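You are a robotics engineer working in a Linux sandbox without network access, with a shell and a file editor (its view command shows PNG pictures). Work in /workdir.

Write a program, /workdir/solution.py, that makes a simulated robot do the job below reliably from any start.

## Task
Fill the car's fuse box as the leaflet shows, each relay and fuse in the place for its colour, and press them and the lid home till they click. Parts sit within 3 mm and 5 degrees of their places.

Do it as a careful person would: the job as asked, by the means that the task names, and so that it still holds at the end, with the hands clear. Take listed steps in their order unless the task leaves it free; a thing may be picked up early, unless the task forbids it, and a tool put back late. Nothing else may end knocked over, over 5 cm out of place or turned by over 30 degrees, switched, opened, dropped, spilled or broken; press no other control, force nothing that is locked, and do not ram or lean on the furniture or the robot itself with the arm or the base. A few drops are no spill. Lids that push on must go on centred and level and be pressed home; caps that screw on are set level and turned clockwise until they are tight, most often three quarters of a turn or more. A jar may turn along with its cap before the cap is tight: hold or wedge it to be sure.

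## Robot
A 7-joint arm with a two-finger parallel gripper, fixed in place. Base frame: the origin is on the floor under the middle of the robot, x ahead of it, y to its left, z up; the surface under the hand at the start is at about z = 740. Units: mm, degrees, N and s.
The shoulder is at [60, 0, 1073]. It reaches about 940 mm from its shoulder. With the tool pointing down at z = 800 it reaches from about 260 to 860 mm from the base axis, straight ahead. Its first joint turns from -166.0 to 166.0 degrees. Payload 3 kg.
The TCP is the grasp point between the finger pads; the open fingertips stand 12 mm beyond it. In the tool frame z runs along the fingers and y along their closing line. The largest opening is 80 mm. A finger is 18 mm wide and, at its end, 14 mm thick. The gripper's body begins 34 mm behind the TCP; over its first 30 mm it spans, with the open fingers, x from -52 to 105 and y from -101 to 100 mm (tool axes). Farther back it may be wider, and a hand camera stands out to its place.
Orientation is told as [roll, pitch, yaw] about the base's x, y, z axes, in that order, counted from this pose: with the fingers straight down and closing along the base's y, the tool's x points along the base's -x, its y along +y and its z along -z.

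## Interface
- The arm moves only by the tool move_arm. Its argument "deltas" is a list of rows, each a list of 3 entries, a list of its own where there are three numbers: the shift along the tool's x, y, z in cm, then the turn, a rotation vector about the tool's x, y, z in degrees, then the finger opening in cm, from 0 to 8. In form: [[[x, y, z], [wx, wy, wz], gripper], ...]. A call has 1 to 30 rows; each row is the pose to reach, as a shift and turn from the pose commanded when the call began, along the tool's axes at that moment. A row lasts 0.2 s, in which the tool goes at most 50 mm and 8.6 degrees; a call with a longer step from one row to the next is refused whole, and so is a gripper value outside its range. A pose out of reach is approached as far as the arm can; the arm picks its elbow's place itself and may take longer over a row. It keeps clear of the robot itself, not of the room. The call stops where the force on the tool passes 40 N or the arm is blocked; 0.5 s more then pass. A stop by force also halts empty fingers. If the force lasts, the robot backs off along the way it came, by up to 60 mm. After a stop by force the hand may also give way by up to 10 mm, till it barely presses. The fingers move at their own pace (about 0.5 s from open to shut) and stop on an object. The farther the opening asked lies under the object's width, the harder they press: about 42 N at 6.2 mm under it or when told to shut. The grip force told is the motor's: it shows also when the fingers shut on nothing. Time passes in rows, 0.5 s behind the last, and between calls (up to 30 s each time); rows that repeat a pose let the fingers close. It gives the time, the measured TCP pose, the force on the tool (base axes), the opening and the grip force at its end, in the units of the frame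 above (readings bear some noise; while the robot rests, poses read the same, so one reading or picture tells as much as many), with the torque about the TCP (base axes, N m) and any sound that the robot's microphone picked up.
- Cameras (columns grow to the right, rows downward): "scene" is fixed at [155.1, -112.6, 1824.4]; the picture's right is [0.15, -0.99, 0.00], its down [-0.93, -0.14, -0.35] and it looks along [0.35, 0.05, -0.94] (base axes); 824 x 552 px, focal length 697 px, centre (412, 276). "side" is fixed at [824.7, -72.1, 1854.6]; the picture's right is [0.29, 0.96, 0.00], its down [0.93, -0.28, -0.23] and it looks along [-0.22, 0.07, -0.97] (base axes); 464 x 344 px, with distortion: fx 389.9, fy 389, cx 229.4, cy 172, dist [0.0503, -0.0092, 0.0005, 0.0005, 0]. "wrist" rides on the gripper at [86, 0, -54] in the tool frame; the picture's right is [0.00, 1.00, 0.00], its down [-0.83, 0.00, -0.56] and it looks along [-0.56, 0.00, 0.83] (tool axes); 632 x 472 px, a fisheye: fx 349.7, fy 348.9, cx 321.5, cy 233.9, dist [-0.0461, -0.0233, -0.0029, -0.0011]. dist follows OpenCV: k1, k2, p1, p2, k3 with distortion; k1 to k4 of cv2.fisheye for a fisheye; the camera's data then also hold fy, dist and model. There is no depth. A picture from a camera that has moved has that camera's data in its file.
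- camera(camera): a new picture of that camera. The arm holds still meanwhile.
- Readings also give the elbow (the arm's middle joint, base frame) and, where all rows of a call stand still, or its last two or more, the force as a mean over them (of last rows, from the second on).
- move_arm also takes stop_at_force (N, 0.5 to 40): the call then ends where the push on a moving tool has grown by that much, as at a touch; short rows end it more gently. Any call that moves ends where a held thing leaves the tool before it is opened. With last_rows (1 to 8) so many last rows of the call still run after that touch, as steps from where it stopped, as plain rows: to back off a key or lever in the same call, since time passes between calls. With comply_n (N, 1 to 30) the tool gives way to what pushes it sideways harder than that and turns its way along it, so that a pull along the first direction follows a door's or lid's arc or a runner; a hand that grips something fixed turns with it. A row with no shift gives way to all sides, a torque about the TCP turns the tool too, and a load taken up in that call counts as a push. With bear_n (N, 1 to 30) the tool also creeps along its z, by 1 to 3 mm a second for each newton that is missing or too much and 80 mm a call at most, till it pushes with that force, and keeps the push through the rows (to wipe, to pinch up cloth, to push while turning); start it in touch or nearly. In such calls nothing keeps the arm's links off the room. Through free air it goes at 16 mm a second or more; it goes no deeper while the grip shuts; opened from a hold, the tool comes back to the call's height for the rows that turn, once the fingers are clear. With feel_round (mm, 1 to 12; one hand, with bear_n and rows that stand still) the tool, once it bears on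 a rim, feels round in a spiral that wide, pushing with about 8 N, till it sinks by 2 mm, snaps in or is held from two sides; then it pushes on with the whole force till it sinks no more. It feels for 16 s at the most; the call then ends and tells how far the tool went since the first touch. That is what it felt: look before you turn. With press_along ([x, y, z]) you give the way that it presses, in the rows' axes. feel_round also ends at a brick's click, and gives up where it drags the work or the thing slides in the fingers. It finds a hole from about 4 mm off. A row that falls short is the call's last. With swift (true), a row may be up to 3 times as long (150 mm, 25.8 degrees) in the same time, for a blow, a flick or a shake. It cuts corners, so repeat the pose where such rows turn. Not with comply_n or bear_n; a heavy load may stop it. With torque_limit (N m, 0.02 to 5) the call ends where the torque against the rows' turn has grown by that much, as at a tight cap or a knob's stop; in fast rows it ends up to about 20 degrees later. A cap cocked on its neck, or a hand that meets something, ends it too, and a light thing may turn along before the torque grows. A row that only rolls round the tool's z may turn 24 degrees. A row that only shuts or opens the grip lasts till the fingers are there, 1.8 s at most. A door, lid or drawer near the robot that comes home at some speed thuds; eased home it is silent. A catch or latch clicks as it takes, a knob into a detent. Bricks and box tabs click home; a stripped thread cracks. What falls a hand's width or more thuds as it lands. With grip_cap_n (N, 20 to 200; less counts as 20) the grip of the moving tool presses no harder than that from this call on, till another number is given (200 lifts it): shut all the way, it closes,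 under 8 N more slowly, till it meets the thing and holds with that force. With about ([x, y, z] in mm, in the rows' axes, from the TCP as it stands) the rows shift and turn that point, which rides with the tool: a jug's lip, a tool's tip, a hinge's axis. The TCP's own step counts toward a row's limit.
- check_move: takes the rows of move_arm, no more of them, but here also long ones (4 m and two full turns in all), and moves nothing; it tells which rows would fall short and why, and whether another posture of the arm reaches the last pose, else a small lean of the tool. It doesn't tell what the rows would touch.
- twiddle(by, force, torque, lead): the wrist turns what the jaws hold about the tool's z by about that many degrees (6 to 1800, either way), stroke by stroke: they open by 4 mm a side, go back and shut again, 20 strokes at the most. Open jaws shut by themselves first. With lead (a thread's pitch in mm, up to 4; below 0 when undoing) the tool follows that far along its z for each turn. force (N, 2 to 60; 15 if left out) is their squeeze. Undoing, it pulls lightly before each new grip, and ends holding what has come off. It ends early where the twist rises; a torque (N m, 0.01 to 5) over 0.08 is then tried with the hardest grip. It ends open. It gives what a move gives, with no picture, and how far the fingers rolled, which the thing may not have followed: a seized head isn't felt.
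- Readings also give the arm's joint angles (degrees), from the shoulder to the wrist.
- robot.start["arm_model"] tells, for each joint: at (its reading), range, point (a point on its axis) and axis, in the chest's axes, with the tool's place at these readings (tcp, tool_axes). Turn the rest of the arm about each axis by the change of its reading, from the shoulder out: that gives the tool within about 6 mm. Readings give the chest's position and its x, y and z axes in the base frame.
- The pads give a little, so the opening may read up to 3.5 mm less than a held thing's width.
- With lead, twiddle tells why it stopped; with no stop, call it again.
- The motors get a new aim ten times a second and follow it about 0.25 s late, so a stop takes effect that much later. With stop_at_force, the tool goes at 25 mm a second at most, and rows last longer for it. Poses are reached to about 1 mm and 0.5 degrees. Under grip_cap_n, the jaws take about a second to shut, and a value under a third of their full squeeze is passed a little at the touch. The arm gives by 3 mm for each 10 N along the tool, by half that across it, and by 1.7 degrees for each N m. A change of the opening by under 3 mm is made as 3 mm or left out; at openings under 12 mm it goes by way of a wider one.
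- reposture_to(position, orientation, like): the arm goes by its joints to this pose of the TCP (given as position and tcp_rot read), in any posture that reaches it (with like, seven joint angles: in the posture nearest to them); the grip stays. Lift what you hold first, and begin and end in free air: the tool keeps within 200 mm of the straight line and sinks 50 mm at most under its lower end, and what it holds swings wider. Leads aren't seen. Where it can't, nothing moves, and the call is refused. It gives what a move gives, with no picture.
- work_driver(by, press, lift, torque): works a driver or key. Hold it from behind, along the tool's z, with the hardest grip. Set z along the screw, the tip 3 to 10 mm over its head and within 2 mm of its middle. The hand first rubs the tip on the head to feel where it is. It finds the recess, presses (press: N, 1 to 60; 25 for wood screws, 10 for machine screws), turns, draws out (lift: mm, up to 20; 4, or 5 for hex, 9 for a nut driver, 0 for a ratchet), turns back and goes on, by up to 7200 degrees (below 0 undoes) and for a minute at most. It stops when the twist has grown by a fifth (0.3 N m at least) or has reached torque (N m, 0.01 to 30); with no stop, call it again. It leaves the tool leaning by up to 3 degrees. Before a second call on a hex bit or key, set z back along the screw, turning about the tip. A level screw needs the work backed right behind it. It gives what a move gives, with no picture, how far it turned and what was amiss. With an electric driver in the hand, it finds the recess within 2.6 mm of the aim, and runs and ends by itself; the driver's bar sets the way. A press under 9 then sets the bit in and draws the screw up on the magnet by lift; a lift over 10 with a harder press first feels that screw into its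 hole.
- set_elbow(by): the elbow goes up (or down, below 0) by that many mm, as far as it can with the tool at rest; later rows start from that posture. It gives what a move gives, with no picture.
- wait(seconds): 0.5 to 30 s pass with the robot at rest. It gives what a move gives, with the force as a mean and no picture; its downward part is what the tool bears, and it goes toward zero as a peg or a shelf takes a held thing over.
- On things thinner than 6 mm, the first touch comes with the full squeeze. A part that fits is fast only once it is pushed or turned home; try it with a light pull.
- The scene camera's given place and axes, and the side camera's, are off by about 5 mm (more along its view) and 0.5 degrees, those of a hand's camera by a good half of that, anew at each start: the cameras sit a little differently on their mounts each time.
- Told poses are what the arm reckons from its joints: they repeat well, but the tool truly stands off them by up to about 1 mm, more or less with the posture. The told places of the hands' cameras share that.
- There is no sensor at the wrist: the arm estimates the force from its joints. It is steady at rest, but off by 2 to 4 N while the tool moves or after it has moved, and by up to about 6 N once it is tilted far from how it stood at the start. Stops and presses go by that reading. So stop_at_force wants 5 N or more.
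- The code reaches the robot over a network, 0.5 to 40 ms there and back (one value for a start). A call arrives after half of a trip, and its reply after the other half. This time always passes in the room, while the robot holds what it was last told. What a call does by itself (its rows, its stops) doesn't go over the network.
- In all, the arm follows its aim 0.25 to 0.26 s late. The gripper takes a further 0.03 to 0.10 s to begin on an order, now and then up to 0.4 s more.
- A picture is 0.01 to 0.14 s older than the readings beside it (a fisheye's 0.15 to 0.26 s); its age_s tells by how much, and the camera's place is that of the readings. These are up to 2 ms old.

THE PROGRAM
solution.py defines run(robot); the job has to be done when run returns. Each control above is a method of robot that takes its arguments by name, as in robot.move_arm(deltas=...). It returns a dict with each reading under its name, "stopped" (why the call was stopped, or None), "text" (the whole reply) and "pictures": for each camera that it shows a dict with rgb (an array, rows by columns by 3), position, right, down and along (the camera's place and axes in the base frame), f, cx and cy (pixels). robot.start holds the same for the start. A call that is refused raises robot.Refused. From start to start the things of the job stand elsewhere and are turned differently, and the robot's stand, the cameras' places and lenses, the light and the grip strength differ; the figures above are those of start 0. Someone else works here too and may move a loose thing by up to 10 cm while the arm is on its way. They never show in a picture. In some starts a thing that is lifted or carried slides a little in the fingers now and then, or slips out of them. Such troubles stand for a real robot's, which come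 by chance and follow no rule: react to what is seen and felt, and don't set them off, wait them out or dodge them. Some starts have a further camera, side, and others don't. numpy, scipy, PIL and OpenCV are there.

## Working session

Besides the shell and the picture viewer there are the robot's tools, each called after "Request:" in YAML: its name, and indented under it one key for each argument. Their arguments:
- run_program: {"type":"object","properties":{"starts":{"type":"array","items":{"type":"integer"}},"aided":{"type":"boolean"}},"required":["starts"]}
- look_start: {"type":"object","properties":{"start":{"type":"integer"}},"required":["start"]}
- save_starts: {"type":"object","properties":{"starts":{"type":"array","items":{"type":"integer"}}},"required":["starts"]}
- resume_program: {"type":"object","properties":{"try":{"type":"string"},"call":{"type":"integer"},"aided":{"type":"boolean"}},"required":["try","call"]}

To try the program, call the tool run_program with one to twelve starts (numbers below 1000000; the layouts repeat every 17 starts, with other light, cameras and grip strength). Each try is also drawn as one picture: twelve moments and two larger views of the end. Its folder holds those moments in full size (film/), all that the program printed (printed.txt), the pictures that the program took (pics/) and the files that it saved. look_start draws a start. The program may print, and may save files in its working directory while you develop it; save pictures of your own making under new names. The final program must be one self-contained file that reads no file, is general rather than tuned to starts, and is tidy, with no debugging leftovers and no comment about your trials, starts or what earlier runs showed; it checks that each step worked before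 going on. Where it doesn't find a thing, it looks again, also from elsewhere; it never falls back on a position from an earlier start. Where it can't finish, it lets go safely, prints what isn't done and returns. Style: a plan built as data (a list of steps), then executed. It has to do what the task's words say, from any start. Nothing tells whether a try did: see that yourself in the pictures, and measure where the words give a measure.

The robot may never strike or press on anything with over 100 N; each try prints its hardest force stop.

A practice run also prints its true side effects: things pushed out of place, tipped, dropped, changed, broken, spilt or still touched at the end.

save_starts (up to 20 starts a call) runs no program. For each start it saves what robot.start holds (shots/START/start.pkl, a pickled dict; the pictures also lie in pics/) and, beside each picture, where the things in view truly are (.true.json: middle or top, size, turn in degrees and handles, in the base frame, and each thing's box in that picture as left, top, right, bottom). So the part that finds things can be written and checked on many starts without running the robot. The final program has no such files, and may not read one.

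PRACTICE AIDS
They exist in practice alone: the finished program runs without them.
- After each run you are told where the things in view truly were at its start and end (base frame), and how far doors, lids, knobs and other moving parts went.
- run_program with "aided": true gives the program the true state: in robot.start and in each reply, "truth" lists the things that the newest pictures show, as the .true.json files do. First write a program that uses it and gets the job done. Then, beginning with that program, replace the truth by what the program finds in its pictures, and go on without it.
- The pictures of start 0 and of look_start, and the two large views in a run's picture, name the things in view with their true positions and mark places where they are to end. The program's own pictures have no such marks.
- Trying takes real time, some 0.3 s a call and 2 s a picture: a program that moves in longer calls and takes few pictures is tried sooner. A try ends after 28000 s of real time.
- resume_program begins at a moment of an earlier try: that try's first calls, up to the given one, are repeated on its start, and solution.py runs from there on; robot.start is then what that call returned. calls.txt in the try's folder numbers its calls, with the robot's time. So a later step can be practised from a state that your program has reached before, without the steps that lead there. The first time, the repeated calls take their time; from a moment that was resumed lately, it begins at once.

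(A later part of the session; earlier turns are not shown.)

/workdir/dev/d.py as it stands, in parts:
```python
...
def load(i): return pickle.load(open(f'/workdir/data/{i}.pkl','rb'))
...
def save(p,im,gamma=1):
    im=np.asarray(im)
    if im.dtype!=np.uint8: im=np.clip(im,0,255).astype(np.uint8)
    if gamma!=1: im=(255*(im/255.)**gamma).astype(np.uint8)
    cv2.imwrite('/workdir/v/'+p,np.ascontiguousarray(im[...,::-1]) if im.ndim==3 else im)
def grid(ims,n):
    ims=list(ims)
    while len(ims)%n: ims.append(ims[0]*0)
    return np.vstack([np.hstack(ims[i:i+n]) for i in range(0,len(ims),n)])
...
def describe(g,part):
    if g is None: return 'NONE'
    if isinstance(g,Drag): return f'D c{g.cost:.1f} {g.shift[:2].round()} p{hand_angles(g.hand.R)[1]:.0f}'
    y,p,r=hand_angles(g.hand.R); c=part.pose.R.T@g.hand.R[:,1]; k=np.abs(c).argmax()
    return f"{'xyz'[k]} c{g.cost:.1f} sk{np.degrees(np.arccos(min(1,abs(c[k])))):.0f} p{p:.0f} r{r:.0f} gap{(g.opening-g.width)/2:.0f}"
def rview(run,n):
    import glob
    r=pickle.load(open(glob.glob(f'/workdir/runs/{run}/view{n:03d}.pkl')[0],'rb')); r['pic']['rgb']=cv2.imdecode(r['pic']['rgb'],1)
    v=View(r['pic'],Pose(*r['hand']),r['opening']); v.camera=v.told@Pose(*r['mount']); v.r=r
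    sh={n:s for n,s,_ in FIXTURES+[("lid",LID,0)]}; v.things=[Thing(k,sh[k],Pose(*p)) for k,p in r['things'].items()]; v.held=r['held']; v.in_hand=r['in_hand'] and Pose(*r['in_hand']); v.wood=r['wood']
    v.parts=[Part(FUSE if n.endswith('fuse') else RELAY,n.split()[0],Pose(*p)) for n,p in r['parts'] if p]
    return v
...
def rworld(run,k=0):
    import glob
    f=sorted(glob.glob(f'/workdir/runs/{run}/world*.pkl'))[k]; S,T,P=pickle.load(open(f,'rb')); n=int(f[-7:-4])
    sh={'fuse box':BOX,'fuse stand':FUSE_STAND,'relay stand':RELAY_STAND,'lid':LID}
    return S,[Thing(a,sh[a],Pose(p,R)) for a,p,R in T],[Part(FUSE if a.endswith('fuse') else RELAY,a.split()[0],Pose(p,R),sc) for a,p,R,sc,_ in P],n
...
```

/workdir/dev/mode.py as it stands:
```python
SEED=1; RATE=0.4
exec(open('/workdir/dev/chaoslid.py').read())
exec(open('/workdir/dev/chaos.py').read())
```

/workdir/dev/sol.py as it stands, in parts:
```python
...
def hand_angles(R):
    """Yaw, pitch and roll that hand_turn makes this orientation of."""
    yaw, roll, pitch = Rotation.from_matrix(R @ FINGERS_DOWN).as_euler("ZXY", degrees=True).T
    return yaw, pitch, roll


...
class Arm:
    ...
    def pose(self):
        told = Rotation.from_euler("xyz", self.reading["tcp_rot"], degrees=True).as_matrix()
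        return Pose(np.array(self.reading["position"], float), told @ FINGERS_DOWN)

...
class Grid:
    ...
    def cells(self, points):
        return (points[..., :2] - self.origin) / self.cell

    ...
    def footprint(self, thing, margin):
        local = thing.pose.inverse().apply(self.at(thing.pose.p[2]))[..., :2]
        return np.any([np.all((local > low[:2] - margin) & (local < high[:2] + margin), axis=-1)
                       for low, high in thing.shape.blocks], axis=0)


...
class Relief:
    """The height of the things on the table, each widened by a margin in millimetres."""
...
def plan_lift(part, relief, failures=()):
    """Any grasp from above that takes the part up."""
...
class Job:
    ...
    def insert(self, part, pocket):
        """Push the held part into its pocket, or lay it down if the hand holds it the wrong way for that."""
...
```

```bash
cd /workdir; cat src/50_parts.py src/55_survey.py
```

```text
# ---------------------------------------------------------------- the pose of a part

PATCH, PATCH_PIXEL = 128, 0.7
SURE, CREDIBLE, DOUBTFUL = 0.5, 0.42, 0.3
QUARTER_TURNS = np.array([R for R in Rotation.create_group("O").as_matrix().round()
                          if R[np.argmax(np.abs(R[:, 0])), 0] > 0])


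def ground(points, things):
    """Height of the table or of the things on it under these points."""
    height = np.full(points.shape[:-1], TABLE)
    for thing in things:
        local = thing.pose.inverse().apply(points)
        for low, high in thing.shape.blocks:
            inside = np.all((local[..., :2] > low[:2] + 1.5) & (local[..., :2] < high[:2] - 1.5), axis=-1)
            height = np.where(inside, np.maximum(height, thing.pose.p[2] + high[2]), height)
    return height


def jam_depth(part, things):
    """How deep an upright part has a pin in a crack of a stand, outside of its slots; None if it has not."""
    slots = np.vstack([thing.pose.apply(thing.shape.holes) for thing in things])
    pins = part.pose.apply(corners(*part.kind.prongs))
    floor, upright = ground(pins, things), part.pose.R[2, 2]
    depth = np.max(np.where(floor > TABLE + 15, floor - pins[:, 2], -np.inf))
    jammed = upright > 0.85 and depth > 2.5 or part.kind is FUSE and upright > 0.95 and depth > -2.5
    return depth if jammed and norm((slots - part.pose.p)[:, :2]).min() > 7 else None


class Patch:
    """The surroundings of a spot in one picture, as maps of edge directions and of colour borders."""

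    def __init__(self, view, spot, colour, wood, obstacles):
        along = unit(spot - view.camera.p)
        right = unit(np.cross(view.camera.R[:, 1], along))
        self.camera = Pose(view.camera.p, np.stack([right, np.cross(along, right), along], axis=1))
        distance = norm(spot - view.camera.p)
        self.focal = distance / PATCH_PIXEL
        steps = (np.arange(PATCH) - (PATCH - 1) / 2) * PATCH_PIXEL
        points = spot + np.dstack(np.meshgrid(steps, steps)) @ self.camera.R[:, :2].T
        pixels = view.project(points)
        clear = sample(view.clear, pixels) > 0
        for thing in obstacles:
            hidden = thing.hides(points[::4, ::4] - 14 * along, view.camera.p)
            clear &= ~np.repeat(np.repeat(hidden, 4, axis=0), 4, axis=1)
        self.share = clear[44:-44, 44:-44].mean()
        self.weight = min(1.0, 300 / distance)
        rgb = cv2.GaussianBlur(sample(view.smooth, pixels), (0, 0), 0.8)
        logs = np.log(rgb + 25)
        gx, gy = (cv2.Sobel(logs, -1, dx, 1 - dx, scale=1 / 8) for dx in (1, 0))
        xx, yy, xy = dot(gx, gx), dot(gy, gy), dot(gx, gy)
        energy = xx + yy
        peak = 0.5 * energy + 0.5 * cv2.dilate(energy, np.ones((5, 5))) + 0.035 ** 2
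        self.like = likeness(tones(rgb, wood, PATCH), colour)
        like = cv2.GaussianBlur(np.minimum(1, 1.5 * self.like), (0, 0), 1.0)
        borders = [cv2.Sobel(like, -1, dx, 1 - dx, scale=3 / 8) for dx in (1, 0)]
        sharp = (np.dstack([(xx - yy) / peak, 2 * xy / peak] + borders) * clear[..., None]).astype(np.float32)
        self.maps = {0: sharp, 1: 1.4 * cv2.GaussianBlur(sharp, (0, 0), 1.5),
                     2: 2.2 * cv2.GaussianBlur(sharp, (0, 0), 3.2)}

    def tint(self, points):
        seen = self.camera.inverse().apply(points)
        return sample(self.like, self.focal * seen[:, :2] / seen[:, 2:] + (PATCH - 1) / 2).mean()

    def score(self, kind, poses, blur):
        """Length of the part's edges, in mm, that the picture bears out for each pose."""
        seen = self.camera.inverse() @ poses
        eye = unit(-np.einsum("hij,hi->hj", seen.R, seen.p))
        axes = seen.R[:, :2] - seen.p[:, :2, None] / seen.p[:, 2, None, None] * seen.R[:, 2:]
        length = np.hypot(axes[:, 0], axes[:, 1]) + 1e-6
        nx, ny = -axes[:, 1] / length, axes[:, 0] / length
        doubled = np.stack([nx * nx - ny * ny, 2 * nx * ny], axis=-1) * length[..., None]

        points, weights = [], []
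        for axis, side_a, side_b in product(range(3), (-1, 1), (-1, 1)):
            a, b = (axis + 1) % 3, (axis + 2) % 3
            middle = np.zeros(3)
            middle[a], middle[b] = side_a * kind.look[a], side_b * kind.look[b]
            points += [middle + share * kind.half[axis] * np.eye(3)[axis] for share in (-0.75, -0.25, 0.25, 0.75)]
            front_a, front_b = side_a * eye[:, a] > 0, side_b * eye[:, b] > 0
            rim, ridge = front_a ^ front_b, np.minimum(side_a * eye[:, a], side_b * eye[:, b]) > 0.15
            inward = -np.sign((axes[:, 0] @ middle) * nx[:, axis] + (axes[:, 1] @ middle) * ny[:, axis])
            border = np.stack([nx[:, axis], ny[:, axis]], axis=-1) * (inward * rim * length[:, axis])[:, None]
            weights.append(np.hstack([doubled[:, axis] * (rim + 0.5 * ridge)[:, None], border]) * kind.half[axis] / 2)
        pins, pin_axes, pin_lengths = (np.array(column) for column in zip(*kind.pins))
        local = np.vstack([np.vstack([points, pins]).T, np.ones(len(points) + len(pins))]).astype(np.float32)
        matrices = np.concatenate([seen.R, seen.p[..., None]], axis=2).astype(np.float32)
        q = (matrices.reshape(-1, 4) @ local).reshape(len(eye), 3, -1)
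        depth = np.float32(self.focal) / q[:, 2]
        values = cv2.remap(self.maps[blur], q[:, 0] * depth + np.float32((PATCH - 1) / 2),
                           q[:, 1] * depth + np.float32((PATCH - 1) / 2), cv2.INTER_LINEAR)
        body = np.einsum("hekc,ehc->h", values[:, :48].reshape(-1, 12, 4, 4), np.float32(weights))
        run = (-kind.half[2] - pins[:, 2]) / np.where(np.abs(eye[:, 2:]) < 1e-3, 1e-3, eye[:, 2:])
        shown = ((np.abs(pins[:, 0] + run * eye[:, :1]) > kind.half[0])
                 | (np.abs(pins[:, 1] + run * eye[:, 1:2]) > kind.half[1]))
        prongs = dot(values[:, 48:, :2], doubled[:, pin_axes]) * shown * np.abs(eye[:, :1]) ** 0.5
        return body + prongs @ pin_lengths * min(1.0, 18 / len(pins))


class PartSearch:
    """Searches the pictures for the pose of one part near a spot."""

    def __init__(self, kind, colour, spot, views, wood, things):
        self.kind, self.colour, self.spot, self.wood = kind, colour, spot, wood
        self.things = [thing for thing in things if norm((thing.pose.p - spot)[:2]) < thing.shape.radius + 70]
        self.slots = [thing.pose @ Pose(hole + kind.tip * UP, np.eye(3)) for thing in self.things
                      for hole in thing.shape.holes if norm((thing.pose.apply(hole) - spot)[:2]) < 18]
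        usable = [view for view in views if view.shows(spot)]
        usable.sort(key=lambda view: norm(view.camera.p - spot))
        self.views, self.patches = [], []
        for view in usable:
            if len(self.views) < 6 and (patch := Patch(view, spot, colour, wood, self.things)).share > 0.6:
                self.views.append(view)
                self.patches.append(patch)

    def evidence(self, poses, blur=0):
        total = sum(patch.weight * patch.score(self.kind, poses, blur) for patch in self.patches)
        return total / sum(patch.weight for patch in self.patches)

    def hover(self, poses):
        """How far each pose is above resting on the ground; upright pins may be down in a slot."""
        points = poses.apply(self.kind.corners)
        hover = np.min(points[..., 2] - ground(points, self.things), axis=-1)
        slotted = ground(poses.p, [thing for thing in self.things if len(thing.shape.holes)]) > TABLE + 20
        return np.where(slotted & (poses.R[..., 2, 2] > 0.95) & (hover < 0), np.minimum(0, hover + 18), hover)

    def score(self, poses, blur=0):
        hover = self.hover(poses)
        return (self.evidence(poses, blur) - 4 * np.clip(-hover - 1.5, 0, 6) - 3 * np.clip(hover - 1.5, 0, 8)
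                - 10 * (poses.R[:, 2, 2] < -0.9))

    def guesses(self, count):
        """Random poses of the part at rest, most of them on a broad face."""
        faces = np.array([turn("y", 90), turn("x", 90), np.eye(3), turn("x", 180)])
        lean = RANDOM.normal(size=(count, 3)) * [1, 1, 0] * RANDOM.choice([0, 10, 25], (count, 1))
        R = (turn("z", RANDOM.uniform(0, 360, count)) @ spin(lean)
             @ faces[RANDOM.choice(4, count, p=[0.7, 0.15, 0.1, 0.05])])
        poses = Pose(self.spot + RANDOM.normal(size=(count, 3)) * [3, 3, 0], R)
        poses.p[:, 2] = TABLE
        poses = poses.shifted(-self.hover(poses)[:, None] * UP)
        for k, slot in enumerate(self.slots):
            poses.p[k], poses.R[k] = slot.p, slot.R
        return poses

    def climb(self, poses, blur, rounds, spread, tries=12):
        return climb(lambda trials: self.score(trials, blur), poses, rounds, spread, 3.5, tries)

    def polish(self, pose):
        """Fit the edges closely, with the fit's quality; a part that seems to be level is taken to be so."""
        pose, quality = fit_shape(self.kind.shape, pose, self.views, ANYHOW, (2, 1.2), self.things)
        upward = np.argmax(np.abs(pose.R[2]))
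        tilt = np.cross(pose.R[:, upward] * np.sign(pose.R[2, upward]), UP)
        if norm(tilt) < 0.2:
            flat = Pose(pose.p, spin(np.degrees(np.arcsin(norm(tilt))) * unit(tilt)) @ pose.R)
            drop = self.hover(flat)
            freedom = ON_TABLE + [0, 0, 2.0 if flat.R[2, 2] > 0.9 else 0.3, 0, 0, 0]
            flat, flat_quality = fit_shape(self.kind.shape, flat.shifted(-drop * UP), self.views, freedom,
                                           (2, 1.2), self.things)
            if abs(drop) < 3.5 and flat_quality > 0.92 * quality:
                return flat, flat_quality
        return pose, quality

    def rate(self, pose, quality):
        """From 0 to about 0.75: how well outline, edges and colour bear out the part at rest in this pose."""
        inner = pose.apply(0.55 * corners(-self.kind.half, self.kind.half))
        tint = np.mean([patch.tint(inner) for patch in self.patches])
        outline = self.evidence(pose[None])[0] / (7 * self.kind.half.sum())
        resting = np.interp(self.hover(pose[None])[0], [-8, -3, 3, 10], [0, 1, 1, 0.7])
        return (0.4 * outline + 0.6 * quality) * min(1.0, 0.3 + 2 * tint) * resting

    def anyhow(self):
        """The likeliest pose among all that the part can take here."""
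        poses = self.guesses(3000)
        poses = self.climb(poses[np.argsort(-self.score(poses, 2))[:50]], 2, 4, 2.0)
        poses = self.climb(poses[:16], 1, 5, 1.3)[:6]
        poses = Pose(np.vstack([poses.p, np.repeat(poses.p[:1], len(QUARTER_TURNS), axis=0)]),
                     np.vstack([poses.R, poses.R[0] @ QUARTER_TURNS]))
        return self.climb(self.climb(poses, 1, 4, 1.2)[:8], 0, 6, 0.7, tries=20)[0]

    def best(self):
        """The likeliest pose and its rating."""
        if not self.views:
            return None, 0.0
        rough = self.anyhow()
        pose, quality = self.polish(rough)
        return pose, self.rate(rough, quality)

    def track(self, expected):
        """The pose in close pictures, where shadows hide colours, and the quality of its fit."""
        if not self.views:
            return expected, 0.0
        nearby = self.climb(self.climb(expected[None][[0] * 4], 1, 3, 1.0), 0, 5, 0.7)[0]
        fits = [self.polish(pose) for pose in (expected, nearby, self.anyhow())]
        poses = stack([pose for pose, _ in fits])
        merit = (self.score(poses) / (7 * self.kind.half.sum()) + [quality for _, quality in fits]) + [0.06, 0.04, 0]
        return fits[np.argmax(merit)]
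# ---------------------------------------------------------------- finding things on the table

class Grid:
    """Square cells over a part of the table."""

    def __init__(self, middle, radius, cell):
        self.cell = cell
        steps = np.arange(-radius, radius + cell / 2, cell)
        self.origin = np.array(middle[:2]) - radius
        self.places = np.dstack(np.meshgrid(steps + middle[0], steps + middle[1]))

    def at(self, z):
        return np.dstack([self.places, np.full(self.places.shape[:2], z)])

    def cells(self, points):
        return (points[..., :2] - self.origin) / self.cell

    def picture(self, view, z):
        """The picture laid out on the level z, and how much weight each of its cells deserves."""
        points = self.at(z)
        pixels, offset = view.project(points), view.camera.p - points
        return sample(view.smooth, pixels), sample(view.clear, pixels) * np.float32(offset[..., 2] / norm(offset) ** 3)

    def footprint(self, thing, margin):
        local = thing.pose.inverse().apply(self.at(thing.pose.p[2]))[..., :2]
        return np.any([np.all((local > low[:2] - margin) & (local < high[:2] + margin), axis=-1)
                       for low, high in thing.shape.blocks], axis=0)


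def peaks(scores, count, spacing):
    """Rows and columns of the highest local maxima."""
    rows, columns = np.nonzero((scores == ndimage.maximum_filter(scores, spacing)) & (scores > 0))
    order = np.argsort(-scores[rows, columns])[:count]
    return list(zip(rows[order], columns[order]))


def edge_field(grid, views, z, faint=0.08):
    """Edge directions on the level z as complex numbers of twice their angle."""
    total, weights = 0, 1e-9
    for view in views:
        rgb, weight = grid.picture(view, z)
        weight = cv2.erode(weight, np.ones((3, 3)))
        gx, gy = (cv2.Sobel(np.log(rgb + 25), -1, dx, 1 - dx, scale=1 / 8) for dx in (1, 0))
        xx, yy, xy = dot(gx, gx), dot(gy, gy), dot(gx, gy)
        total, weights = total + weight * (yy - xx - 2j * xy) / (xx + yy + faint ** 2), weights + weight
    return np.complex64(total / (weights + 0.15 * np.max(weights)))


def colour_map(grid, views, z, wood, colours):
    """For each colour, how much each cell looks like it on the level z, over all the pictures."""
    totals, weights = {colour: 0 for colour in colours}, 1e-12
    for view in views:
        rgb, weight = grid.picture(view, z)
        tone, weight = tones(rgb, wood, 41), np.sqrt(weight)
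        totals = {colour: total + weight * likeness(tone, colour) for colour, total in totals.items()}
        weights = weights + weight
    return {colour: total / weights for colour, total in totals.items()}


def search_shape(shape, views, middle, radius, others=(), wood=None, around=None):
    """The pose of a large thing whose middle is within radius of this place, and the quality of the fit."""
    top = LID_HEIGHT if shape is LID else shape.points[:, 2].max()
    outline = (shape.points[:, 2] > top - 0.5) & (shape.tangents[:, 2] == 0)
    points, tangents = shape.points[outline], shape.tangents[outline]
    grid = Grid(middle, radius + 140, 3.5)
    field = ndimage.gaussian_filter(edge_field(grid, views, TABLE + top + 6 * (shape is LID)), 0.7)
    size = [fft.next_fast_len(n) for n in field.shape]
    spectrum = fft.fft2(field, size)
    best, best_yaw = np.zeros(field.shape), np.zeros(field.shape)
    for yaw in np.arange(0, 180 if shape in (LID, FUSE_STAND) else 360, 3.0):
        columns, rows = np.rint(points @ turn("z", yaw)[:2].T / grid.cell).astype(int).T
        template = np.zeros(size, np.complex64)
        np.add.at(template, (rows, columns), np.exp(2j * np.radians(heading(tangents) + yaw)))
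        scores = fft.ifft2(spectrum * np.conj(fft.fft2(template))).real[:field.shape[0], :field.shape[1]]
        best_yaw[scores > best] = yaw
        best = np.maximum(best, scores)
    best[norm(grid.places - middle[:2]) > radius] = 0
    if shape is LID:
        best *= ndimage.uniform_filter(colour_map(grid, views, TABLE + top + 15, wood, ["black"])["black"], 3)
        best[around.inside(grid.at(TABLE)) < 10] = 0
    for thing in others:
        if shape is not LID or thing.shape is not RELAY_STAND:
            best[grid.footprint(thing, 20)] = 0
    found = []
    for cell in peaks(best, 4, 5):
        for flip, lift in product((0, 180) if shape is BOX else (0,), (0, 8) if shape is LID else (0,)):
            guess = flat_pose(*grid.places[cell], best_yaw[cell] + flip, TABLE + lift)
            found.append(fit_shape(shape, guess, views, ANYHOW if shape is LID else ON_TABLE, (8, 5, 3, 2, 1.5), others))
    return max(found, key=lambda fit: fit[1], default=(None, 0.0))


def search_leaning_lid(last, views, things, relief):
    """The pose of a lid that has fallen near this pose and may lean on anything, and the quality of the fit."""
    views = sorted((view for view in views if view.shows(last.p)), key=lambda view: norm(view.camera.p - last.p))[:7]
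    if len(views) < 2:
        return None, 0.0
    grid, levels = Grid(last.p, 240, 2.5), TABLE + np.arange(10, 150, 2.5)
    edges = np.array([edge_field(grid, views, z, faint=0.05) for z in levels])
    rim = (LID.points[:, 2] == LID_HEIGHT) & (np.abs(LID.points[:, :2]).max(axis=1) > 35)
    ridge = LID.points[:, 2] == HANDLE[1][2]
    chosen = np.concatenate([np.flatnonzero(rim)[::4], np.flatnonzero(ridge)])

    def score(poses):
        points, tangents = poses.apply(LID.points[chosen]), LID.tangents[chosen] @ np.swapaxes(poses.R, 1, 2)
        cells = np.dstack([(points[..., 2] - levels[0]) / grid.cell, grid.cells(points)[..., ::-1]])
        found = volume[tuple(np.clip(np.rint(cells), 0, np.subtract(volume.shape, 1)).astype(int).T)].T
        return np.sum(found * (tangents[..., 0] - 1j * tangents[..., 1]) ** 2, axis=1).real

    def scatter(*sizes):
        return RANDOM.normal(size=(50000, 3)) * [1, 1, 0] * RANDOM.choice(sizes, (50000, 1))

    R = spin(scatter(3, 10, 20)) @ turn("z", RANDOM.normal(last.yaw, 12, 50000))
    poses = Pose(last.p + scatter(10, 35) - 30 * R[:, :, 2], R)
    shell = poses.apply(LID.points[::9])
    poses = poses.shifted(-relief.gap(shell, cv2.erode(relief.tight, np.ones((9, 9))))[:, None] * UP)
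    for blur, count in ((2, 300), (1, 60)):
        volume = ndimage.gaussian_filter(edges, blur)
        poses = climb(score, poses[np.argsort(-score(poses))[:count]], 9, 2.2 * blur, 0.7)
    distinct = [k for k in range(60) if np.all(norm(poses.p[:k] - poses.p[k]) > 6)]
    return max((fit_shape(LID, poses[k], views, ANYHOW, (4, 3, 2, 1.5), things) for k in distinct[:5]),
               key=lambda fit: fit[1])


def wood_colour(views, middle):
    """The colour of the table top, which fills most of the surroundings of this place."""
    grid = Grid(middle, 330, 20)
    pictures = [grid.picture(view, TABLE) for view in views]
    return np.median(np.vstack([rgb[weight > 0] for rgb, weight in pictures]), axis=0)


class Surroundings:
    """The table's outline and the height of whatever stands on it besides the things of the job."""

    def __init__(self, views, wood, things):
        self.grid = grid = Grid(things[0].pose.p, 800, 4.0)
        bare, blue, seen = (np.zeros(grid.places.shape[:2]) for _ in range(3))
        for view in views:
            rgb, weight = grid.picture(view, TABLE)
            chroma, brightness = tones(rgb, wood, 201)
            shade = (chroma[..., 0] - chroma[..., 1]) / 2
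            tint = chroma[..., 0] + 0.6 * chroma[..., 1]
            weight = np.sqrt(weight)
            bare += weight * (np.abs(tint) < 0.065) * (shade > -0.075) * (shade < 0.16) * (brightness > -0.8)
            blue += weight * (shade < -0.27)
            seen += weight
        free = ndimage.binary_opening(bare > 0.3 * seen, iterations=2)
        for thing in things:
            free |= grid.footprint(thing, 30 if thing.shape is LID else 14)
        labels, _ = ndimage.label(free)
        free = labels == np.bincount(labels[free]).argmax()
        (x, y), sides, yaw = cv2.minAreaRect(np.float32(grid.places[free]))
        quarter = np.argmax([dot(level(yaw + 90 * k + 90), [x, y, 0] - SHOULDER) - sides[1 - k % 2] / 2
                             for k in range(4)])
        self.table, self.half = flat_pose(x, y, yaw + 90 * quarter), np.roll(sides, quarter) / 2
        self.outward = level(self.table.yaw + np.array([0, 90, 180]))
        before = self.table.inverse().apply(grid.at(TABLE))[..., 1] < 40 - self.half[1]
        self.taken = ndimage.binary_opening(~free & ~before, ndimage.generate_binary_structure(2, 2), iterations=6)
        self.taken = ndimage.binary_dilation(self.taken, iterations=5, mask=~free & ~before)
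        inward = ndimage.distance_transform_edt(self.taken) * grid.cell
        cloth = ndimage.binary_opening(blue > 0.5 * seen, iterations=3)
        near_cloth = ndimage.distance_transform_edt(~cloth) * grid.cell < 90
        self.heights = np.float32(self.taken * np.where(near_cloth, np.minimum(120, 18 + 1.3 * inward),
                                                        np.minimum(290, 20 + 4 * inward)))

    def height(self, points):
        return TABLE + sample(self.heights, self.grid.cells(points))

    def inside(self, points):
        """How far these points are within the table's edge."""
        return np.min(self.half - np.abs(self.table.inverse().apply(points)[..., :2]), axis=-1)

    def wall_gaps(self, points):
        """How far each set of points is from the walls, which may stand at any edge but the robot's."""
        return self.half[[0, 1, 0]] - np.max((points - self.table.p) @ self.outward.T, axis=-2)

    def off_walls(self, points):
        return self.wall_gaps(points).min(axis=-1)


def colour_spots(colours, views, middle, radius, wood, things, around):
    """For each colour the places where a part of it may be, the likeliest first."""
    grid = Grid(middle, radius, 3.0)
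    floor = ground(grid.at(TABLE), things)
    allowed = (around.height(grid.at(TABLE)) < TABLE + 35) & (around.inside(grid.at(TABLE)) > 12)
    dark = np.any([grid.footprint(thing, 0) for thing in things if thing.shape in (BOX, LID)], axis=0)
    found = {colour: [] for colour in colours}
    for z in TABLE + np.array([11, 34, 57, 79]):
        resting = allowed & (z > floor) & (z < floor + 28)
        for colour, likely in colour_map(grid, views, z, wood, colours).items():
            contrast = (ndimage.uniform_filter(likely, 5) - 0.9 * ndimage.uniform_filter(likely, 19)) * resting
            if colour == "black":
                contrast[dark] *= 0.3
            found[colour] += [(contrast[cell], np.append(grid.places[cell], z)) for cell in peaks(contrast, 16, 7)]
    slots = [(0.15, slot) for thing in things if thing.shape is RELAY_STAND
             for slot in thing.pose.apply(thing.shape.holes + RELAY.tip * UP) if norm((slot - middle)[:2]) < radius]
    spots = {colour: [] for colour in colours}
    for colour, chosen in spots.items():
        for contrast, spot in sorted(found[colour] + slots * (colour in ("white", "black")), key=lambda s: -s[0]):
            if contrast > 0.06 and all(norm(spot - other) > 17 for other in chosen):
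                chosen.append(spot)
    return spots


def find_parts(wanted, known, views, middle, radius, wood, things, around, barren):
    """Give the wanted parts the poses of the best fits in the pictures that no known part accounts for."""
    spots = colour_spots({part.colour for part in wanted}, views, middle, radius, wood, things, around)
    sites, chosen = [], {}
    for rank, colour in product(range(22), spots):
        settled = [chosen[part] for part in wanted if part in chosen and chosen[part].score > SURE]
        if rank >= len(spots[colour]) or all(part in chosen and chosen[part] in settled
                                             for part in wanted if part.colour == colour):
            continue
        spot = spots[colour][rank]
        if any(norm(spot - part.pose.p) < 15 for part in known + settled):
            continue
        for kind in {part.kind for part in wanted if part.colour == colour}:
            fit = Part(kind, colour, *PartSearch(kind, colour, spot, views, wood, things).best())
            fit.score *= np.interp(around.height(spot[None])[0] - TABLE, [0, 20], [1, 0.8])
            fit.score *= 0.85 ** sum(name == fit.name and norm(spot - place) < 20 for name, place in barren)
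            if fit.score > DOUBTFUL and all(norm(fit.pose.p - part.pose.p) > 12 for part in known):
                site = next((site for site in sites if norm(site[0].pose.p - fit.pose.p) < 16), None)
                sites.append([fit]) if site is None else site.append(fit)
        table = [[max(site, key=lambda fit: fit.score * (fit.name == part.name)) for site in sites] for part in wanted]
        scores = np.array([[fit.score * (fit.name == part.name) for fit in row] for part, row in zip(wanted, table)])
        chosen = {wanted[i]: table[i][j] for i, j in zip(*optimize.linear_sum_assignment(-scores)) if scores[i, j]}
    for part, fit in chosen.items():
        part.pose, part.score = fit.pose, fit.score
```

```bash
cd /workdir; cat dev/lg.sh; cat dev/d.py; sh dev/lg.sh 033_start17 62 70 'XXX' 260; cat dev/hooks.py
```

```text
#!/bin/bash
# lg.sh run fromview toview [exclude-regex] [width]
awk -v a=$2 -v b=$3 '/^view/{v=$2} v>=a && v<=b {print}' /workdir/runs/$1/log.txt | grep -v "${4:-^zzz}" | sed 's/  */ /g; s/array(//g' | cut -c1-${5:-130}
import sys,pickle,time; sys.path.insert(0,'/workdir/dev')
import numpy as np, cv2
np.set_printoptions(precision=2,suppress=True,linewidth=170)
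def load(i): return pickle.load(open(f'/workdir/data/{i}.pkl','rb'))
def tr(D,n): return [t for t in D['truth'] if n in t['name']]
def save(p,im,gamma=1):
    im=np.asarray(im)
    if im.dtype!=np.uint8: im=np.clip(im,0,255).astype(np.uint8)
    if gamma!=1: im=(255*(im/255.)**gamma).astype(np.uint8)
    cv2.imwrite('/workdir/v/'+p,np.ascontiguousarray(im[...,::-1]) if im.ndim==3 else im)
def grid(ims,n):
    ims=list(ims)
    while len(ims)%n: ims.append(ims[0]*0)
    return np.vstack([np.hstack(ims[i:i+n]) for i in range(0,len(ims),n)])
from sol import *
def hand_of(v): return Pose(np.array(v['position'],float),Rotation.from_euler('xyz',v['tcp_rot'],degrees=True).as_matrix()@FINGERS_DOWN)
def crop(view,P,half=32,n=160):
    "virtual pinhole crop centred on P"
    d=unit(P-view.camera.p); r=unit(np.cross(d,-view.camera.R[:,1])*-1); r=unit(-view.camera.R[:,0]-d*dot(-view.camera.R[:,0],d)); dn=np.cross(d,r)
    a=(np.arange(n)+.5)/n*2*half-half
    pts=P+a[None,:,None]*r+a[:,None,None]*dn
    im=cv2.remap(view.rgb,view.project(pts).astype(np.float32),None,cv2.INTER_CUBIC)
    def to(Q):
        q=Q-view.camera.p; q=q*(dot(P-view.camera.p,d)/dot(q,d))[...,None]+view.camera.p-P
        return np.stack([dot(q,r),dot(q,dn)],-1)/(2*half)*n+n/2-.5
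    return im,to
def orth(view,pose,z,w,h,res):
    a=(np.arange(int(w/res))+.5)*res-w/2; b=-((np.arange(int(h/res))+.5)*res-h/2)
    P=np.stack(np.broadcast_arrays(a[None,:],b[:,None],z),-1).astype(float)
    return cv2.remap(view.rgb,view.project(pose.apply(P)).astype(np.float32),None,cv2.INTER_CUBIC)
def tpose(t): return flat_pose(t['centre'][0],t['centre'][1],t['yaw'])
def wviews(D,tags=('survey','close','away','start')):
    out=[]
    for v in D['views']:
        t=v['tag'] if isinstance(v['tag'],str) else v['tag'][0]
        if v['name']=='wrist' and t in tags:
            w=View(v['pic'],hand_of(v),v['opening']); w.tag=v['tag']; w.kind=t; out.append(w)
    return out
NO=Pose(np.zeros(3),np.eye(3))
def draw(im,view,shape,pose,col=(255,0,255),k=1,to=None):
    vis=shape.visible(pose.inverse().apply(view.camera.p)); P=pose.apply(shape.points[vis])
    for u in (to(P) if to else (view.project(P)+.5)*k-.5): cv2.circle(im,(int(u[0]*16),int(u[1]*16)),12,col,-1,cv2.LINE_AA,4)
def face_fit(shape,blocks,items,span=1.5):
    "items: (pose,view). per-face offsets"
    rows=[];rhs=[];W=[]; n=len(blocks)*6
    for pose,view in items:
        m=match_edges(shape,pose,view,span)
        if not m: continue
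        base=m.misses(pose); J=np.zeros((len(base),n))
        for f in range(2):
            nrm=shape.faces[m.index,f].copy(); own=shape.owner[m.index]
            flat=np.array([blocks[o][0][2]==blocks[o][1][2] for o in own])
            if f==0:
                t=shape.tangents[m.index]; side=np.cross(t,UP); c=np.array([(blocks[o][0]+blocks[o][1])/2 for o in own])
                side*=np.sign(dot(side,m.points-c))[:,None]; nrm[flat]=side[flat]
            ax=np.abs(nrm).argmax(1); sg=nrm[np.arange(len(ax)),ax]>0
            d=dot(view.project(pose.apply(m.points+.1*np.abs(nrm)))-m.targets,m.normals)-base
            J[np.arange(len(ax)),own*6+sg*3+ax]+=d/.1
        rows.append(J); rhs.append(base); W.append(m.clarity**2)
    J=np.vstack(rows); b=np.concatenate(rhs); w0=np.concatenate(W); x=np.zeros(n)
    for it in range(6):
        w=w0/(1+((b+J@x)/1.2)**2)**2; H=(J.T*w)@J; x=-np.linalg.solve(H+np.eye(n)*3,(J.T*w)@b)
    for k,(lo,hi) in enumerate(blocks):
        l,h=lo+x[6*k:6*k+3],hi+x[6*k+3:6*k+6]; print(k,'size',h-l,'mid',((l+h)/2)[:2],'z',round(l[2],2),round(h[2],2),'n',np.diag(H)[6*k:6*k+6].astype(int))
def calibrated(i,tags=('survey','close','away','start')):
    D=load(i); V=wviews(D,tags); m=Pose(*pickle.load(open('/workdir/data/mounts.pkl','rb'))[i])
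    for v in V: v.camera=v.told@m
    th=[Thing(n,s,tpose(tr(D,n)[0])) for n,s in (('fuse box',BOX),('fuse stand',FUSE_STAND),('relay stand',RELAY_STAND)) if tr(D,n)]
    return D,V,th
def tparts(D):
    out=[]
    for t in D['truth']:
        if t['name'].endswith(('fuse','relay')) and not any(o['name']==t['name'] and norm(np.array(o['centre'])-t['centre'])<12 for o in out): out.append(t)
    return out
def woodof(V,box):
    rng=np.random.default_rng(0); G=np.c_[box[:2]+rng.uniform(-300,300,(600,2)),np.full(600,740)]
    cols=[]
    for v in V:
        u=v.project(G); ok=sample(v.clear,u)>0; cols.append(sample(v.smooth,u)[ok])
    return np.median(np.vstack(cols),0)
def kind_of(t): return FUSE if t['name'].endswith('fuse') else RELAY
def bbox_centre(kind,pose): return pose.apply([0,0,(kind.half[2]-kind.tip)/2])
def tile(view,kind,pose,txt='',n=140):
    im,to=crop(view,pose.p,n=n); im=(255*(im/255.)**.7).astype(np.uint8); draw(im,view,kind.shape,pose,to=to,col=(0,255,255)); cv2.putText(im,txt,(2,11),0,.38,(255,255,255),1); return im
def world(i):
    S,T,P=pickle.load(open(f'/workdir/data/w{i}.pkl','rb')); sh={'fuse box':BOX,'fuse stand':FUSE_STAND,'relay stand':RELAY_STAND,'lid':LID}
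    return S,[Thing(n,sh[n],Pose(p,R)) for n,p,R in T],[Part(FUSE if n.endswith('fuse') else RELAY,n.split()[0],Pose(p,R),sc) for n,p,R,sc,_ in P]
def describe(g,part):
    if g is None: return 'NONE'
    if isinstance(g,Drag): return f'D c{g.cost:.1f} {g.shift[:2].round()} p{hand_angles(g.hand.R)[1]:.0f}'
    y,p,r=hand_angles(g.hand.R); c=part.pose.R.T@g.hand.R[:,1]; k=np.abs(c).argmax()
    return f"{'xyz'[k]} c{g.cost:.1f} sk{np.degrees(np.arccos(min(1,abs(c[k])))):.0f} p{p:.0f} r{r:.0f} gap{(g.opening-g.width)/2:.0f}"
def rview(run,n):
    import glob
    r=pickle.load(open(glob.glob(f'/workdir/runs/{run}/view{n:03d}.pkl')[0],'rb')); r['pic']['rgb']=cv2.imdecode(r['pic']['rgb'],1)
    v=View(r['pic'],Pose(*r['hand']),r['opening']); v.camera=v.told@Pose(*r['mount']); v.r=r
    sh={n:s for n,s,_ in FIXTURES+[("lid",LID,0)]}; v.things=[Thing(k,sh[k],Pose(*p)) for k,p in r['things'].items()]; v.held=r['held']; v.in_hand=r['in_hand'] and Pose(*r['in_hand']); v.wood=r['wood']
    v.parts=[Part(FUSE if n.endswith('fuse') else RELAY,n.split()[0],Pose(*p)) for n,p in r['parts'] if p]
    return v
def nviews(run):
    import glob
    return len(glob.glob(f'/workdir/runs/{run}/view*.pkl'))
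def rworld(run,k=0):
    import glob
    f=sorted(glob.glob(f'/workdir/runs/{run}/world*.pkl'))[k]; S,T,P=pickle.load(open(f,'rb')); n=int(f[-7:-4])
    sh={'fuse box':BOX,'fuse stand':FUSE_STAND,'relay stand':RELAY_STAND,'lid':LID}
    return S,[Thing(a,sh[a],Pose(p,R)) for a,p,R in T],[Part(FUSE if a.endswith('fuse') else RELAY,a.split()[0],Pose(p,R),sc) for a,p,R,sc,_ in P],n
def survey_views(run,k=0,count=11):
    S,T,P,n=rworld(run,k); nx=rview(run,n); V=[rview(run,j) for j in range(max(0,n-count),n)]
    for v in V: v.camera=v.told@Pose(*nx.r['mount'])
    return S,T,P,V,nx.wood
view 62 [ 557. -170.6 889.9] [-44. 0. -0.] t 477.4 elbow 66 q [ 25 18 -44 131 20 38 11] [ 0. 36. 25.]
view 63 [ 552.6 -166. 857.9] [89. -0. 0.] t 483.8 elbow 11 q [ -12 16 -6 134 4 31 -110] [ 0. 31. -108.]
check box 647 0.56 [-0.93 0.46 0. ] 0.22
check relay stand 602 0.64 [-0.23 0.42 0. ] -0.1
measure black relay 2 0.64 [ 555.57 -164.84 773.78] [ 0.11 0.9 -0.93] [-0. 0. 1.]
take black relay 200.0 0.14 [90. 0. 0.] short 0.0 off [ 0.53 0.64 -0.28] width 28.0
 width 27.3 [-0.8 -0.4 0.1]
view 64 [514.2 35.7 854.3] [150. -0. -0.] t 499.6 elbow -11 q [ -8 9 12 146 -4 26 -143] [ 1. 26. -146.]
 held black relay 0.69 [-0.15 -0.58 8.46] [-0.83 -0.58 -0.25] [-0.21 0.67 -0.24] 0.0
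view 65 [635.7 54.6 829.6] [90. -1. -0.] t 505.2 elbow 0 q [ 5 27 0 121 1 32 -86] [ 1. 32. -86.]
check box 303 0.59 [ 0.83 -0.71 0. ] -0.18
 box 0.63 [-0.15 0.19 0.03] [-0.4 0.25 0.01]
 held black relay 0.65 [ 0.08 0.15 10.58] [0.23 0.73 2.13] [ 0.04 -0.72 -0.3 ] 0.06
insert black relay [90. -1. -0.] [636.65 54.13 806.41]
 push [ 0.45 0.17 10.49] [-0.7 0. 1.9]
 push [-0.15 0.37 9.89] [0.5 1.1 3.4]
 push [0.05 0.17 8.29] [0.8 1.6 4.7]
 push [-0.05 0.17 6.89] [-0.4 1. 8.7]
 push [0.15 0.37 6.19] [-1.6 1.2 10.9]
 push [0.15 0.27 5.49] [-2.2 2.6 14. ]
 push [0.15 0.47 2.39] [-0.7 0.1 12. ]
 press [0.15 0.47 2.39] [-0.7 0.1 12. ] 27.3 ['snap'] None
===== press the blue relay home
view 66 [ 726.7 -128.7 869.3] [164. -0. -0.] t 530.0 elbow -29 q [ -22 37 12 96 -9 48 -169] [ 0. 47. -175.]
view 67 [ 732.8 -130.7 831.8] [67. 0. 0.] t 534.3 elbow 17 q [ -6 42 -6 94 6 45 -82] [ 0. 45. -78.]
check box 915 0.58 [-0.07 0.98 0. ] -0.02
check relay stand 342 0.65 [-0.37 0.12 0. ] -0.1
measure blue relay 2 0.71 [ 735.91 -128.13 754.07] [ 0.05 0.8 -0.18] [-0.94 0. -0.35]
!!!!! the arm stopped on its way (stopped in row 4: the force on the tool passed its limit at 40 N (the readings are from after the stop); the commanded pose is now the measured one) [ 734. -129.8 790.7] [-0.7 -1.2 -1.4] 16.18

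view 68 [ 739.2 -122.8 870. ] [64. 0. 0.] t 542.9 elbow 16 q [ -5 38 -6 93 5 49 -78] [ 0. 49. -75.]
view 69 [ 730.1 -143.5 827.7] [-112. 30. -0.] t 550.1 elbow 44 q [ -3 44 -18 93 54 55 59] [41. 49. 65.]
check box 1058 0.58 [-0.02 -0.23 0. ] -0.02
check relay stand 167 0.67 [0.45 0.21 0. ] 0.2
measure blue relay 2 0.7 [ 735.89 -127.95 753.98] [-0.01 0.19 -0.09] [-0.94 -0.02 -0.33]
 touch 8 18.31 [-0.4 0.1 -2. ]
 touch 9 5.61 [-0.7 -0.8 -0.8]
take blue relay 200.0 0.52 [-112. 30. 0.] short 0.0 off [ 0.01 -0.34 0.21] width 28.46
 width 27.5 [-1.8 -2. 0.2]
CHAOS drop blue relay [639.57 -13.11 850. ]
!!!!! chaos [640.1 -13.8 851. ] [-1.9 -1.9 -0.3] 4.95

view 70 [642. -22.5 915.2] [-66. 0. 0.] t 584.4 elbow 40 q [ 22 19 -25 120 12 43 56] [ 1. 43. 64.]
import sys,pickle; sys.path.insert(0,'/workdir/dev')
import sol
from sol import *
VIEWS=[]
_look=Scene.look
def look(self):
    v=_look(self); P=lambda p:None if p is None else (p.p,p.R)
    n=len(VIEWS); VIEWS.append(n)
    log('view',n,self.arm.pose.p,np.array(hand_angles(self.arm.pose.R)).round(),'t',self.arm.reading['t'],'elbow',round(self.arm.elbow_drift),'q',np.round(self.arm.reading['joint angles']).astype(int),posture(self.arm.pose).angles[2:].round())
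    pickle.dump(dict(pic=dict(rgb=cv2.imencode('.png',v.rgb)[1],position=v.told.p,right=v.told.R[:,0],down=v.told.R[:,1],along=v.told.R[:,2],f=v.focal[0],fy=v.focal[1],cx=v.centre[0],cy=v.centre[1],dist=v.fisheye,model='fisheye'),
        truth=self.arm.robot.truth,hand=P(v.hand),opening=v.opening,mount=P(self.mount),wood=self.wood,held=self.held and self.held.name,in_hand=P(self.in_hand),
        things={k:P(t.pose) for k,t in self.things.items()},parts=[(p.name,P(p.pose)) for p in self.parts]),open(f'view{n:03d}.pkl','wb'))
    return v
Scene.look=look
def allparts(): return [Part(RELAY,c) for c in 'white black blue black green'.split()]+[Part(FUSE,c) for c in 'blue orange yellow green yellow red green orange'.split()]
_survey=Scene.survey
def survey(self):
    _survey(self); P=lambda p:None if p is None else (p.p,p.R)
    pickle.dump((self.around,[({'box':'fuse box'}.get(k,k),)+P(t.pose) for k,t in self.things.items()],[(p.name,p.pose.p,p.pose.R,p.score,0) for p in self.parts if p.pose]),open(f'world{len(VIEWS):03d}.pkl','wb'))
Scene.survey=survey

class Proxy:
    def __init__(s,r): s.r=r; s.truth=None
    def __getattr__(s,k): return getattr(s.r,k)
    def camera(s,**k):
        o=s.r.camera(**k); s.truth=o.get('truth'); return o
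def run(robot): sol.run(Proxy(robot))
exec(open('/workdir/dev/mode.py').read())
```

```bash
cd /workdir; export OMP_NUM_THREADS=1 OPENBLAS_NUM_THREADS=1; ls runs/033_start17/world*; grep -n "" runs/033_start17/calls.txt | head -3; python3 - <<'E'
import sys; sys.path.insert(0,'/workdir/dev')
from d import *
import glob
for f in sorted(glob.glob('runs/033_start17/world*')): print(f)
v=rview('033_start17',68)
ws=sorted(glob.glob('runs/033_start17/world*')); k=max(i for i,f in enumerate(ws) if int(f[-7:-4])<=67)
S,T,P,n=rworld('033_start17',k)
for t in v.things: print(t.name,t.pose.p,t.pose.yaw)
for p in v.parts: print(p.name,p.pose.p,p.pose.R[2])
part=[p for p in v.parts if p.name=='blue relay'][0]
rel=Relief(S,v.things+[p for p in v.parts if p is not part])
g=plan_lift(part,rel); print(describe(g,part),g.hand.p,hand_angles(g.hand.R),g.opening)
v67=rview('033_start17',67); print(v67.hand.p, hand_angles(v67.hand.R))
print([ (t['name'],t.get('centre'),t.get('size'),t.get('yaw')) for t in (v67.r['truth'] or [])])
E
grep -n "53[0-9]\.[0-9]" runs/033_start17/calls.txt | cut -c1-260 | head -20
```

```text
runs/033_start17/world011.pkl
runs/033_start17/world028.pkl
runs/033_start17/world055.pkl
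runs/033_start17/world142.pkl
runs/033_start17/world227.pkl
1:1 1.0 s move_arm
2:2 1.0 s camera
3:3 3.3 s move_arm
runs/033_start17/world011.pkl
runs/033_start17/world028.pkl
runs/033_start17/world055.pkl
runs/033_start17/world142.pkl
runs/033_start17/world227.pkl
box [605.54  20.68 740.  ] -90.0829846307503
fuse stand [615.04 279.22 740.  ] 89.94199805416712
relay stand [ 629.94 -265.19  740.  ] -90.22650416218805
lid [366.74 514.51 739.42] -1.9710707401102063
white relay [637.64  88.63 798.  ] [0. 0. 1.]
black relay [ 503.81 -382.48  750.2 ] [-1.  0. -0.]
blue relay [ 735.91 -128.13  754.07] [-0.94  0.   -0.35]
black relay [637.59  54.63 798.  ] [0. 0. 1.]
green relay [ 555.5  -265.47  774.55] [-0. -0.  1.]
blue fuse [695.04 285.35 748.92] [-0.96  0.28 -0.02]
orange fuse [453.91 170.12 744.55] [-1.  0.  0.]
yellow fuse [645.16 219.8  774.08] [ 0. -0.  1.]
green fuse [529.25 238.02 744.67] [-1.  0. -0.]
yellow fuse [585.27 299.82 773.62] [-0. -0.  1.]
red fuse [645.24 339.77 774.26] [ 0. -0.  1.]
green fuse [701.92 381.41 744.8 ] [-1.  0. -0.]
orange fuse [450.52 263.85 744.06] [-1.  0. -0.]
y c0.3 sk0 p0 r0 gap5 [ 735.91 -128.13  758.2 ] (67.9425602934289, 0.0, 0.0) 38.13724648838655
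[ 732.8 -130.7  831.8] (67.1, 0.0, 0.2000000000000003)
[]
383:383 530.0 s move_arm
384:384 530.0 s camera
385:385 533.6 s move_arm
386:386 534.3 s move_arm
387:387 534.3 s camera
388:388 535.7 s move_arm
389:389 537.3 s move_arm
390:390 538.8 s move_arm
391:391 539.9 s move_arm
1139:1139 1530.4 s move_arm
1140:1140 1531.1 s move_arm
1141:1141 1531.8 s move_arm
1142:1142 1535.3 s move_arm
1143:1143 1536.5 s move_arm
1144:1144 1538.0 s move_arm
```

```bash
cd /workdir; export OMP_NUM_THREADS=1 OPENBLAS_NUM_THREADS=1; ls runs/033_start17/ | grep -v view; ls shots/ 2>/dev/null | head -30; cat start0/pics/000_scene.true.json 2>/dev/null | head -5; python3 - <<'E'
import sys; sys.path.insert(0,'/workdir/dev')
from d import *
D=load(0)
for t in D['truth']:
    if not t['name'].endswith(('fuse','relay')): print(t)
S,T,P,n=rworld('033_start17',2)
im=np.dstack([np.clip(S.heights*2,0,255)]*3)
for t in T: im[S.grid.footprint(t,0)]=(0,120,0)
for p in [(829,-166),(735,-128)]:
    c=S.grid.cells(np.array([*p,0.])); cv2.circle(im,tuple(np.int32(c).tolist()),2,(255,0,0),-1)
im=np.rot90(im[::-1],1)
a=cv2.resize(np.ascontiguousarray(im),(640,640),interpolation=cv2.INTER_NEAREST)[84:556]
save('a.png',np.hstack([a,rview('033_start17',68).rgb]))
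E
```

```text
calls.txt
film
film.png
log.txt
pics
printed.txt
solution.py
world011.pkl
world028.pkl
world055.pkl
world142.pkl
world227.pkl
0
1
10
11
12
13
14
15
16
2
3
4
5
6
7
8
9
{'name': 'fuse box', 'centre': [605.0, 20.0, 765.0], 'size': [250.0, 165.0, 50.0], 'yaw': -90.0, 'tilt': 0, 'foot_top_z': [740.0, 790.0]}
{'name': 'clear lid', 'centre': [713.0, -335.0, 777.0], 'size': [191.0, 117.0, 65.0], 'yaw': -127.0, 'tilt': 5, 'foot_top_z': [740.0, 815.0]}
{'name': 'relay stand', 'centre': [630.0, -265.0, 750.0], 'size': [245.0, 210.0, 21.0], 'yaw': -90.0, 'tilt': 0, 'foot_top_z': [740.0, 761.0]}
{'name': 'fuse stand', 'centre': [615.0, 280.0, 751.0], 'size': [180.0, 130.0, 23.0], 'yaw': -90.0, 'tilt': 0, 'foot_top_z': [740.0, 763.0]}
{'name': 'fuse box leaflet', 'centre': [881.0, 18.0, 873.0], 'size': [420.0, 193.0, 265.0], 'yaw': -94.0, 'tilt': 0, 'foot_top_z': [740.0, 1005.0]}
{'name': 'blue t-shirt', 'centre': [668.0, 529.0, 784.0], 'corners': [[520.0, 592.0, 747.0], [567.0, 444.0, 742.0], [745.0, 466.0, 800.0], [739.0, 618.0, 743.0]], 'top_z': 884.0, 'own_corners': [[660.0, 622.0, 743.0], [686.0, 518.0, 742.0], [538.0, 608.0, 752.0], [727.0, 597.0, 741.0]], 'lies_open': 0.12, 'neck': [636.0, 418.0, 745.0]}
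```

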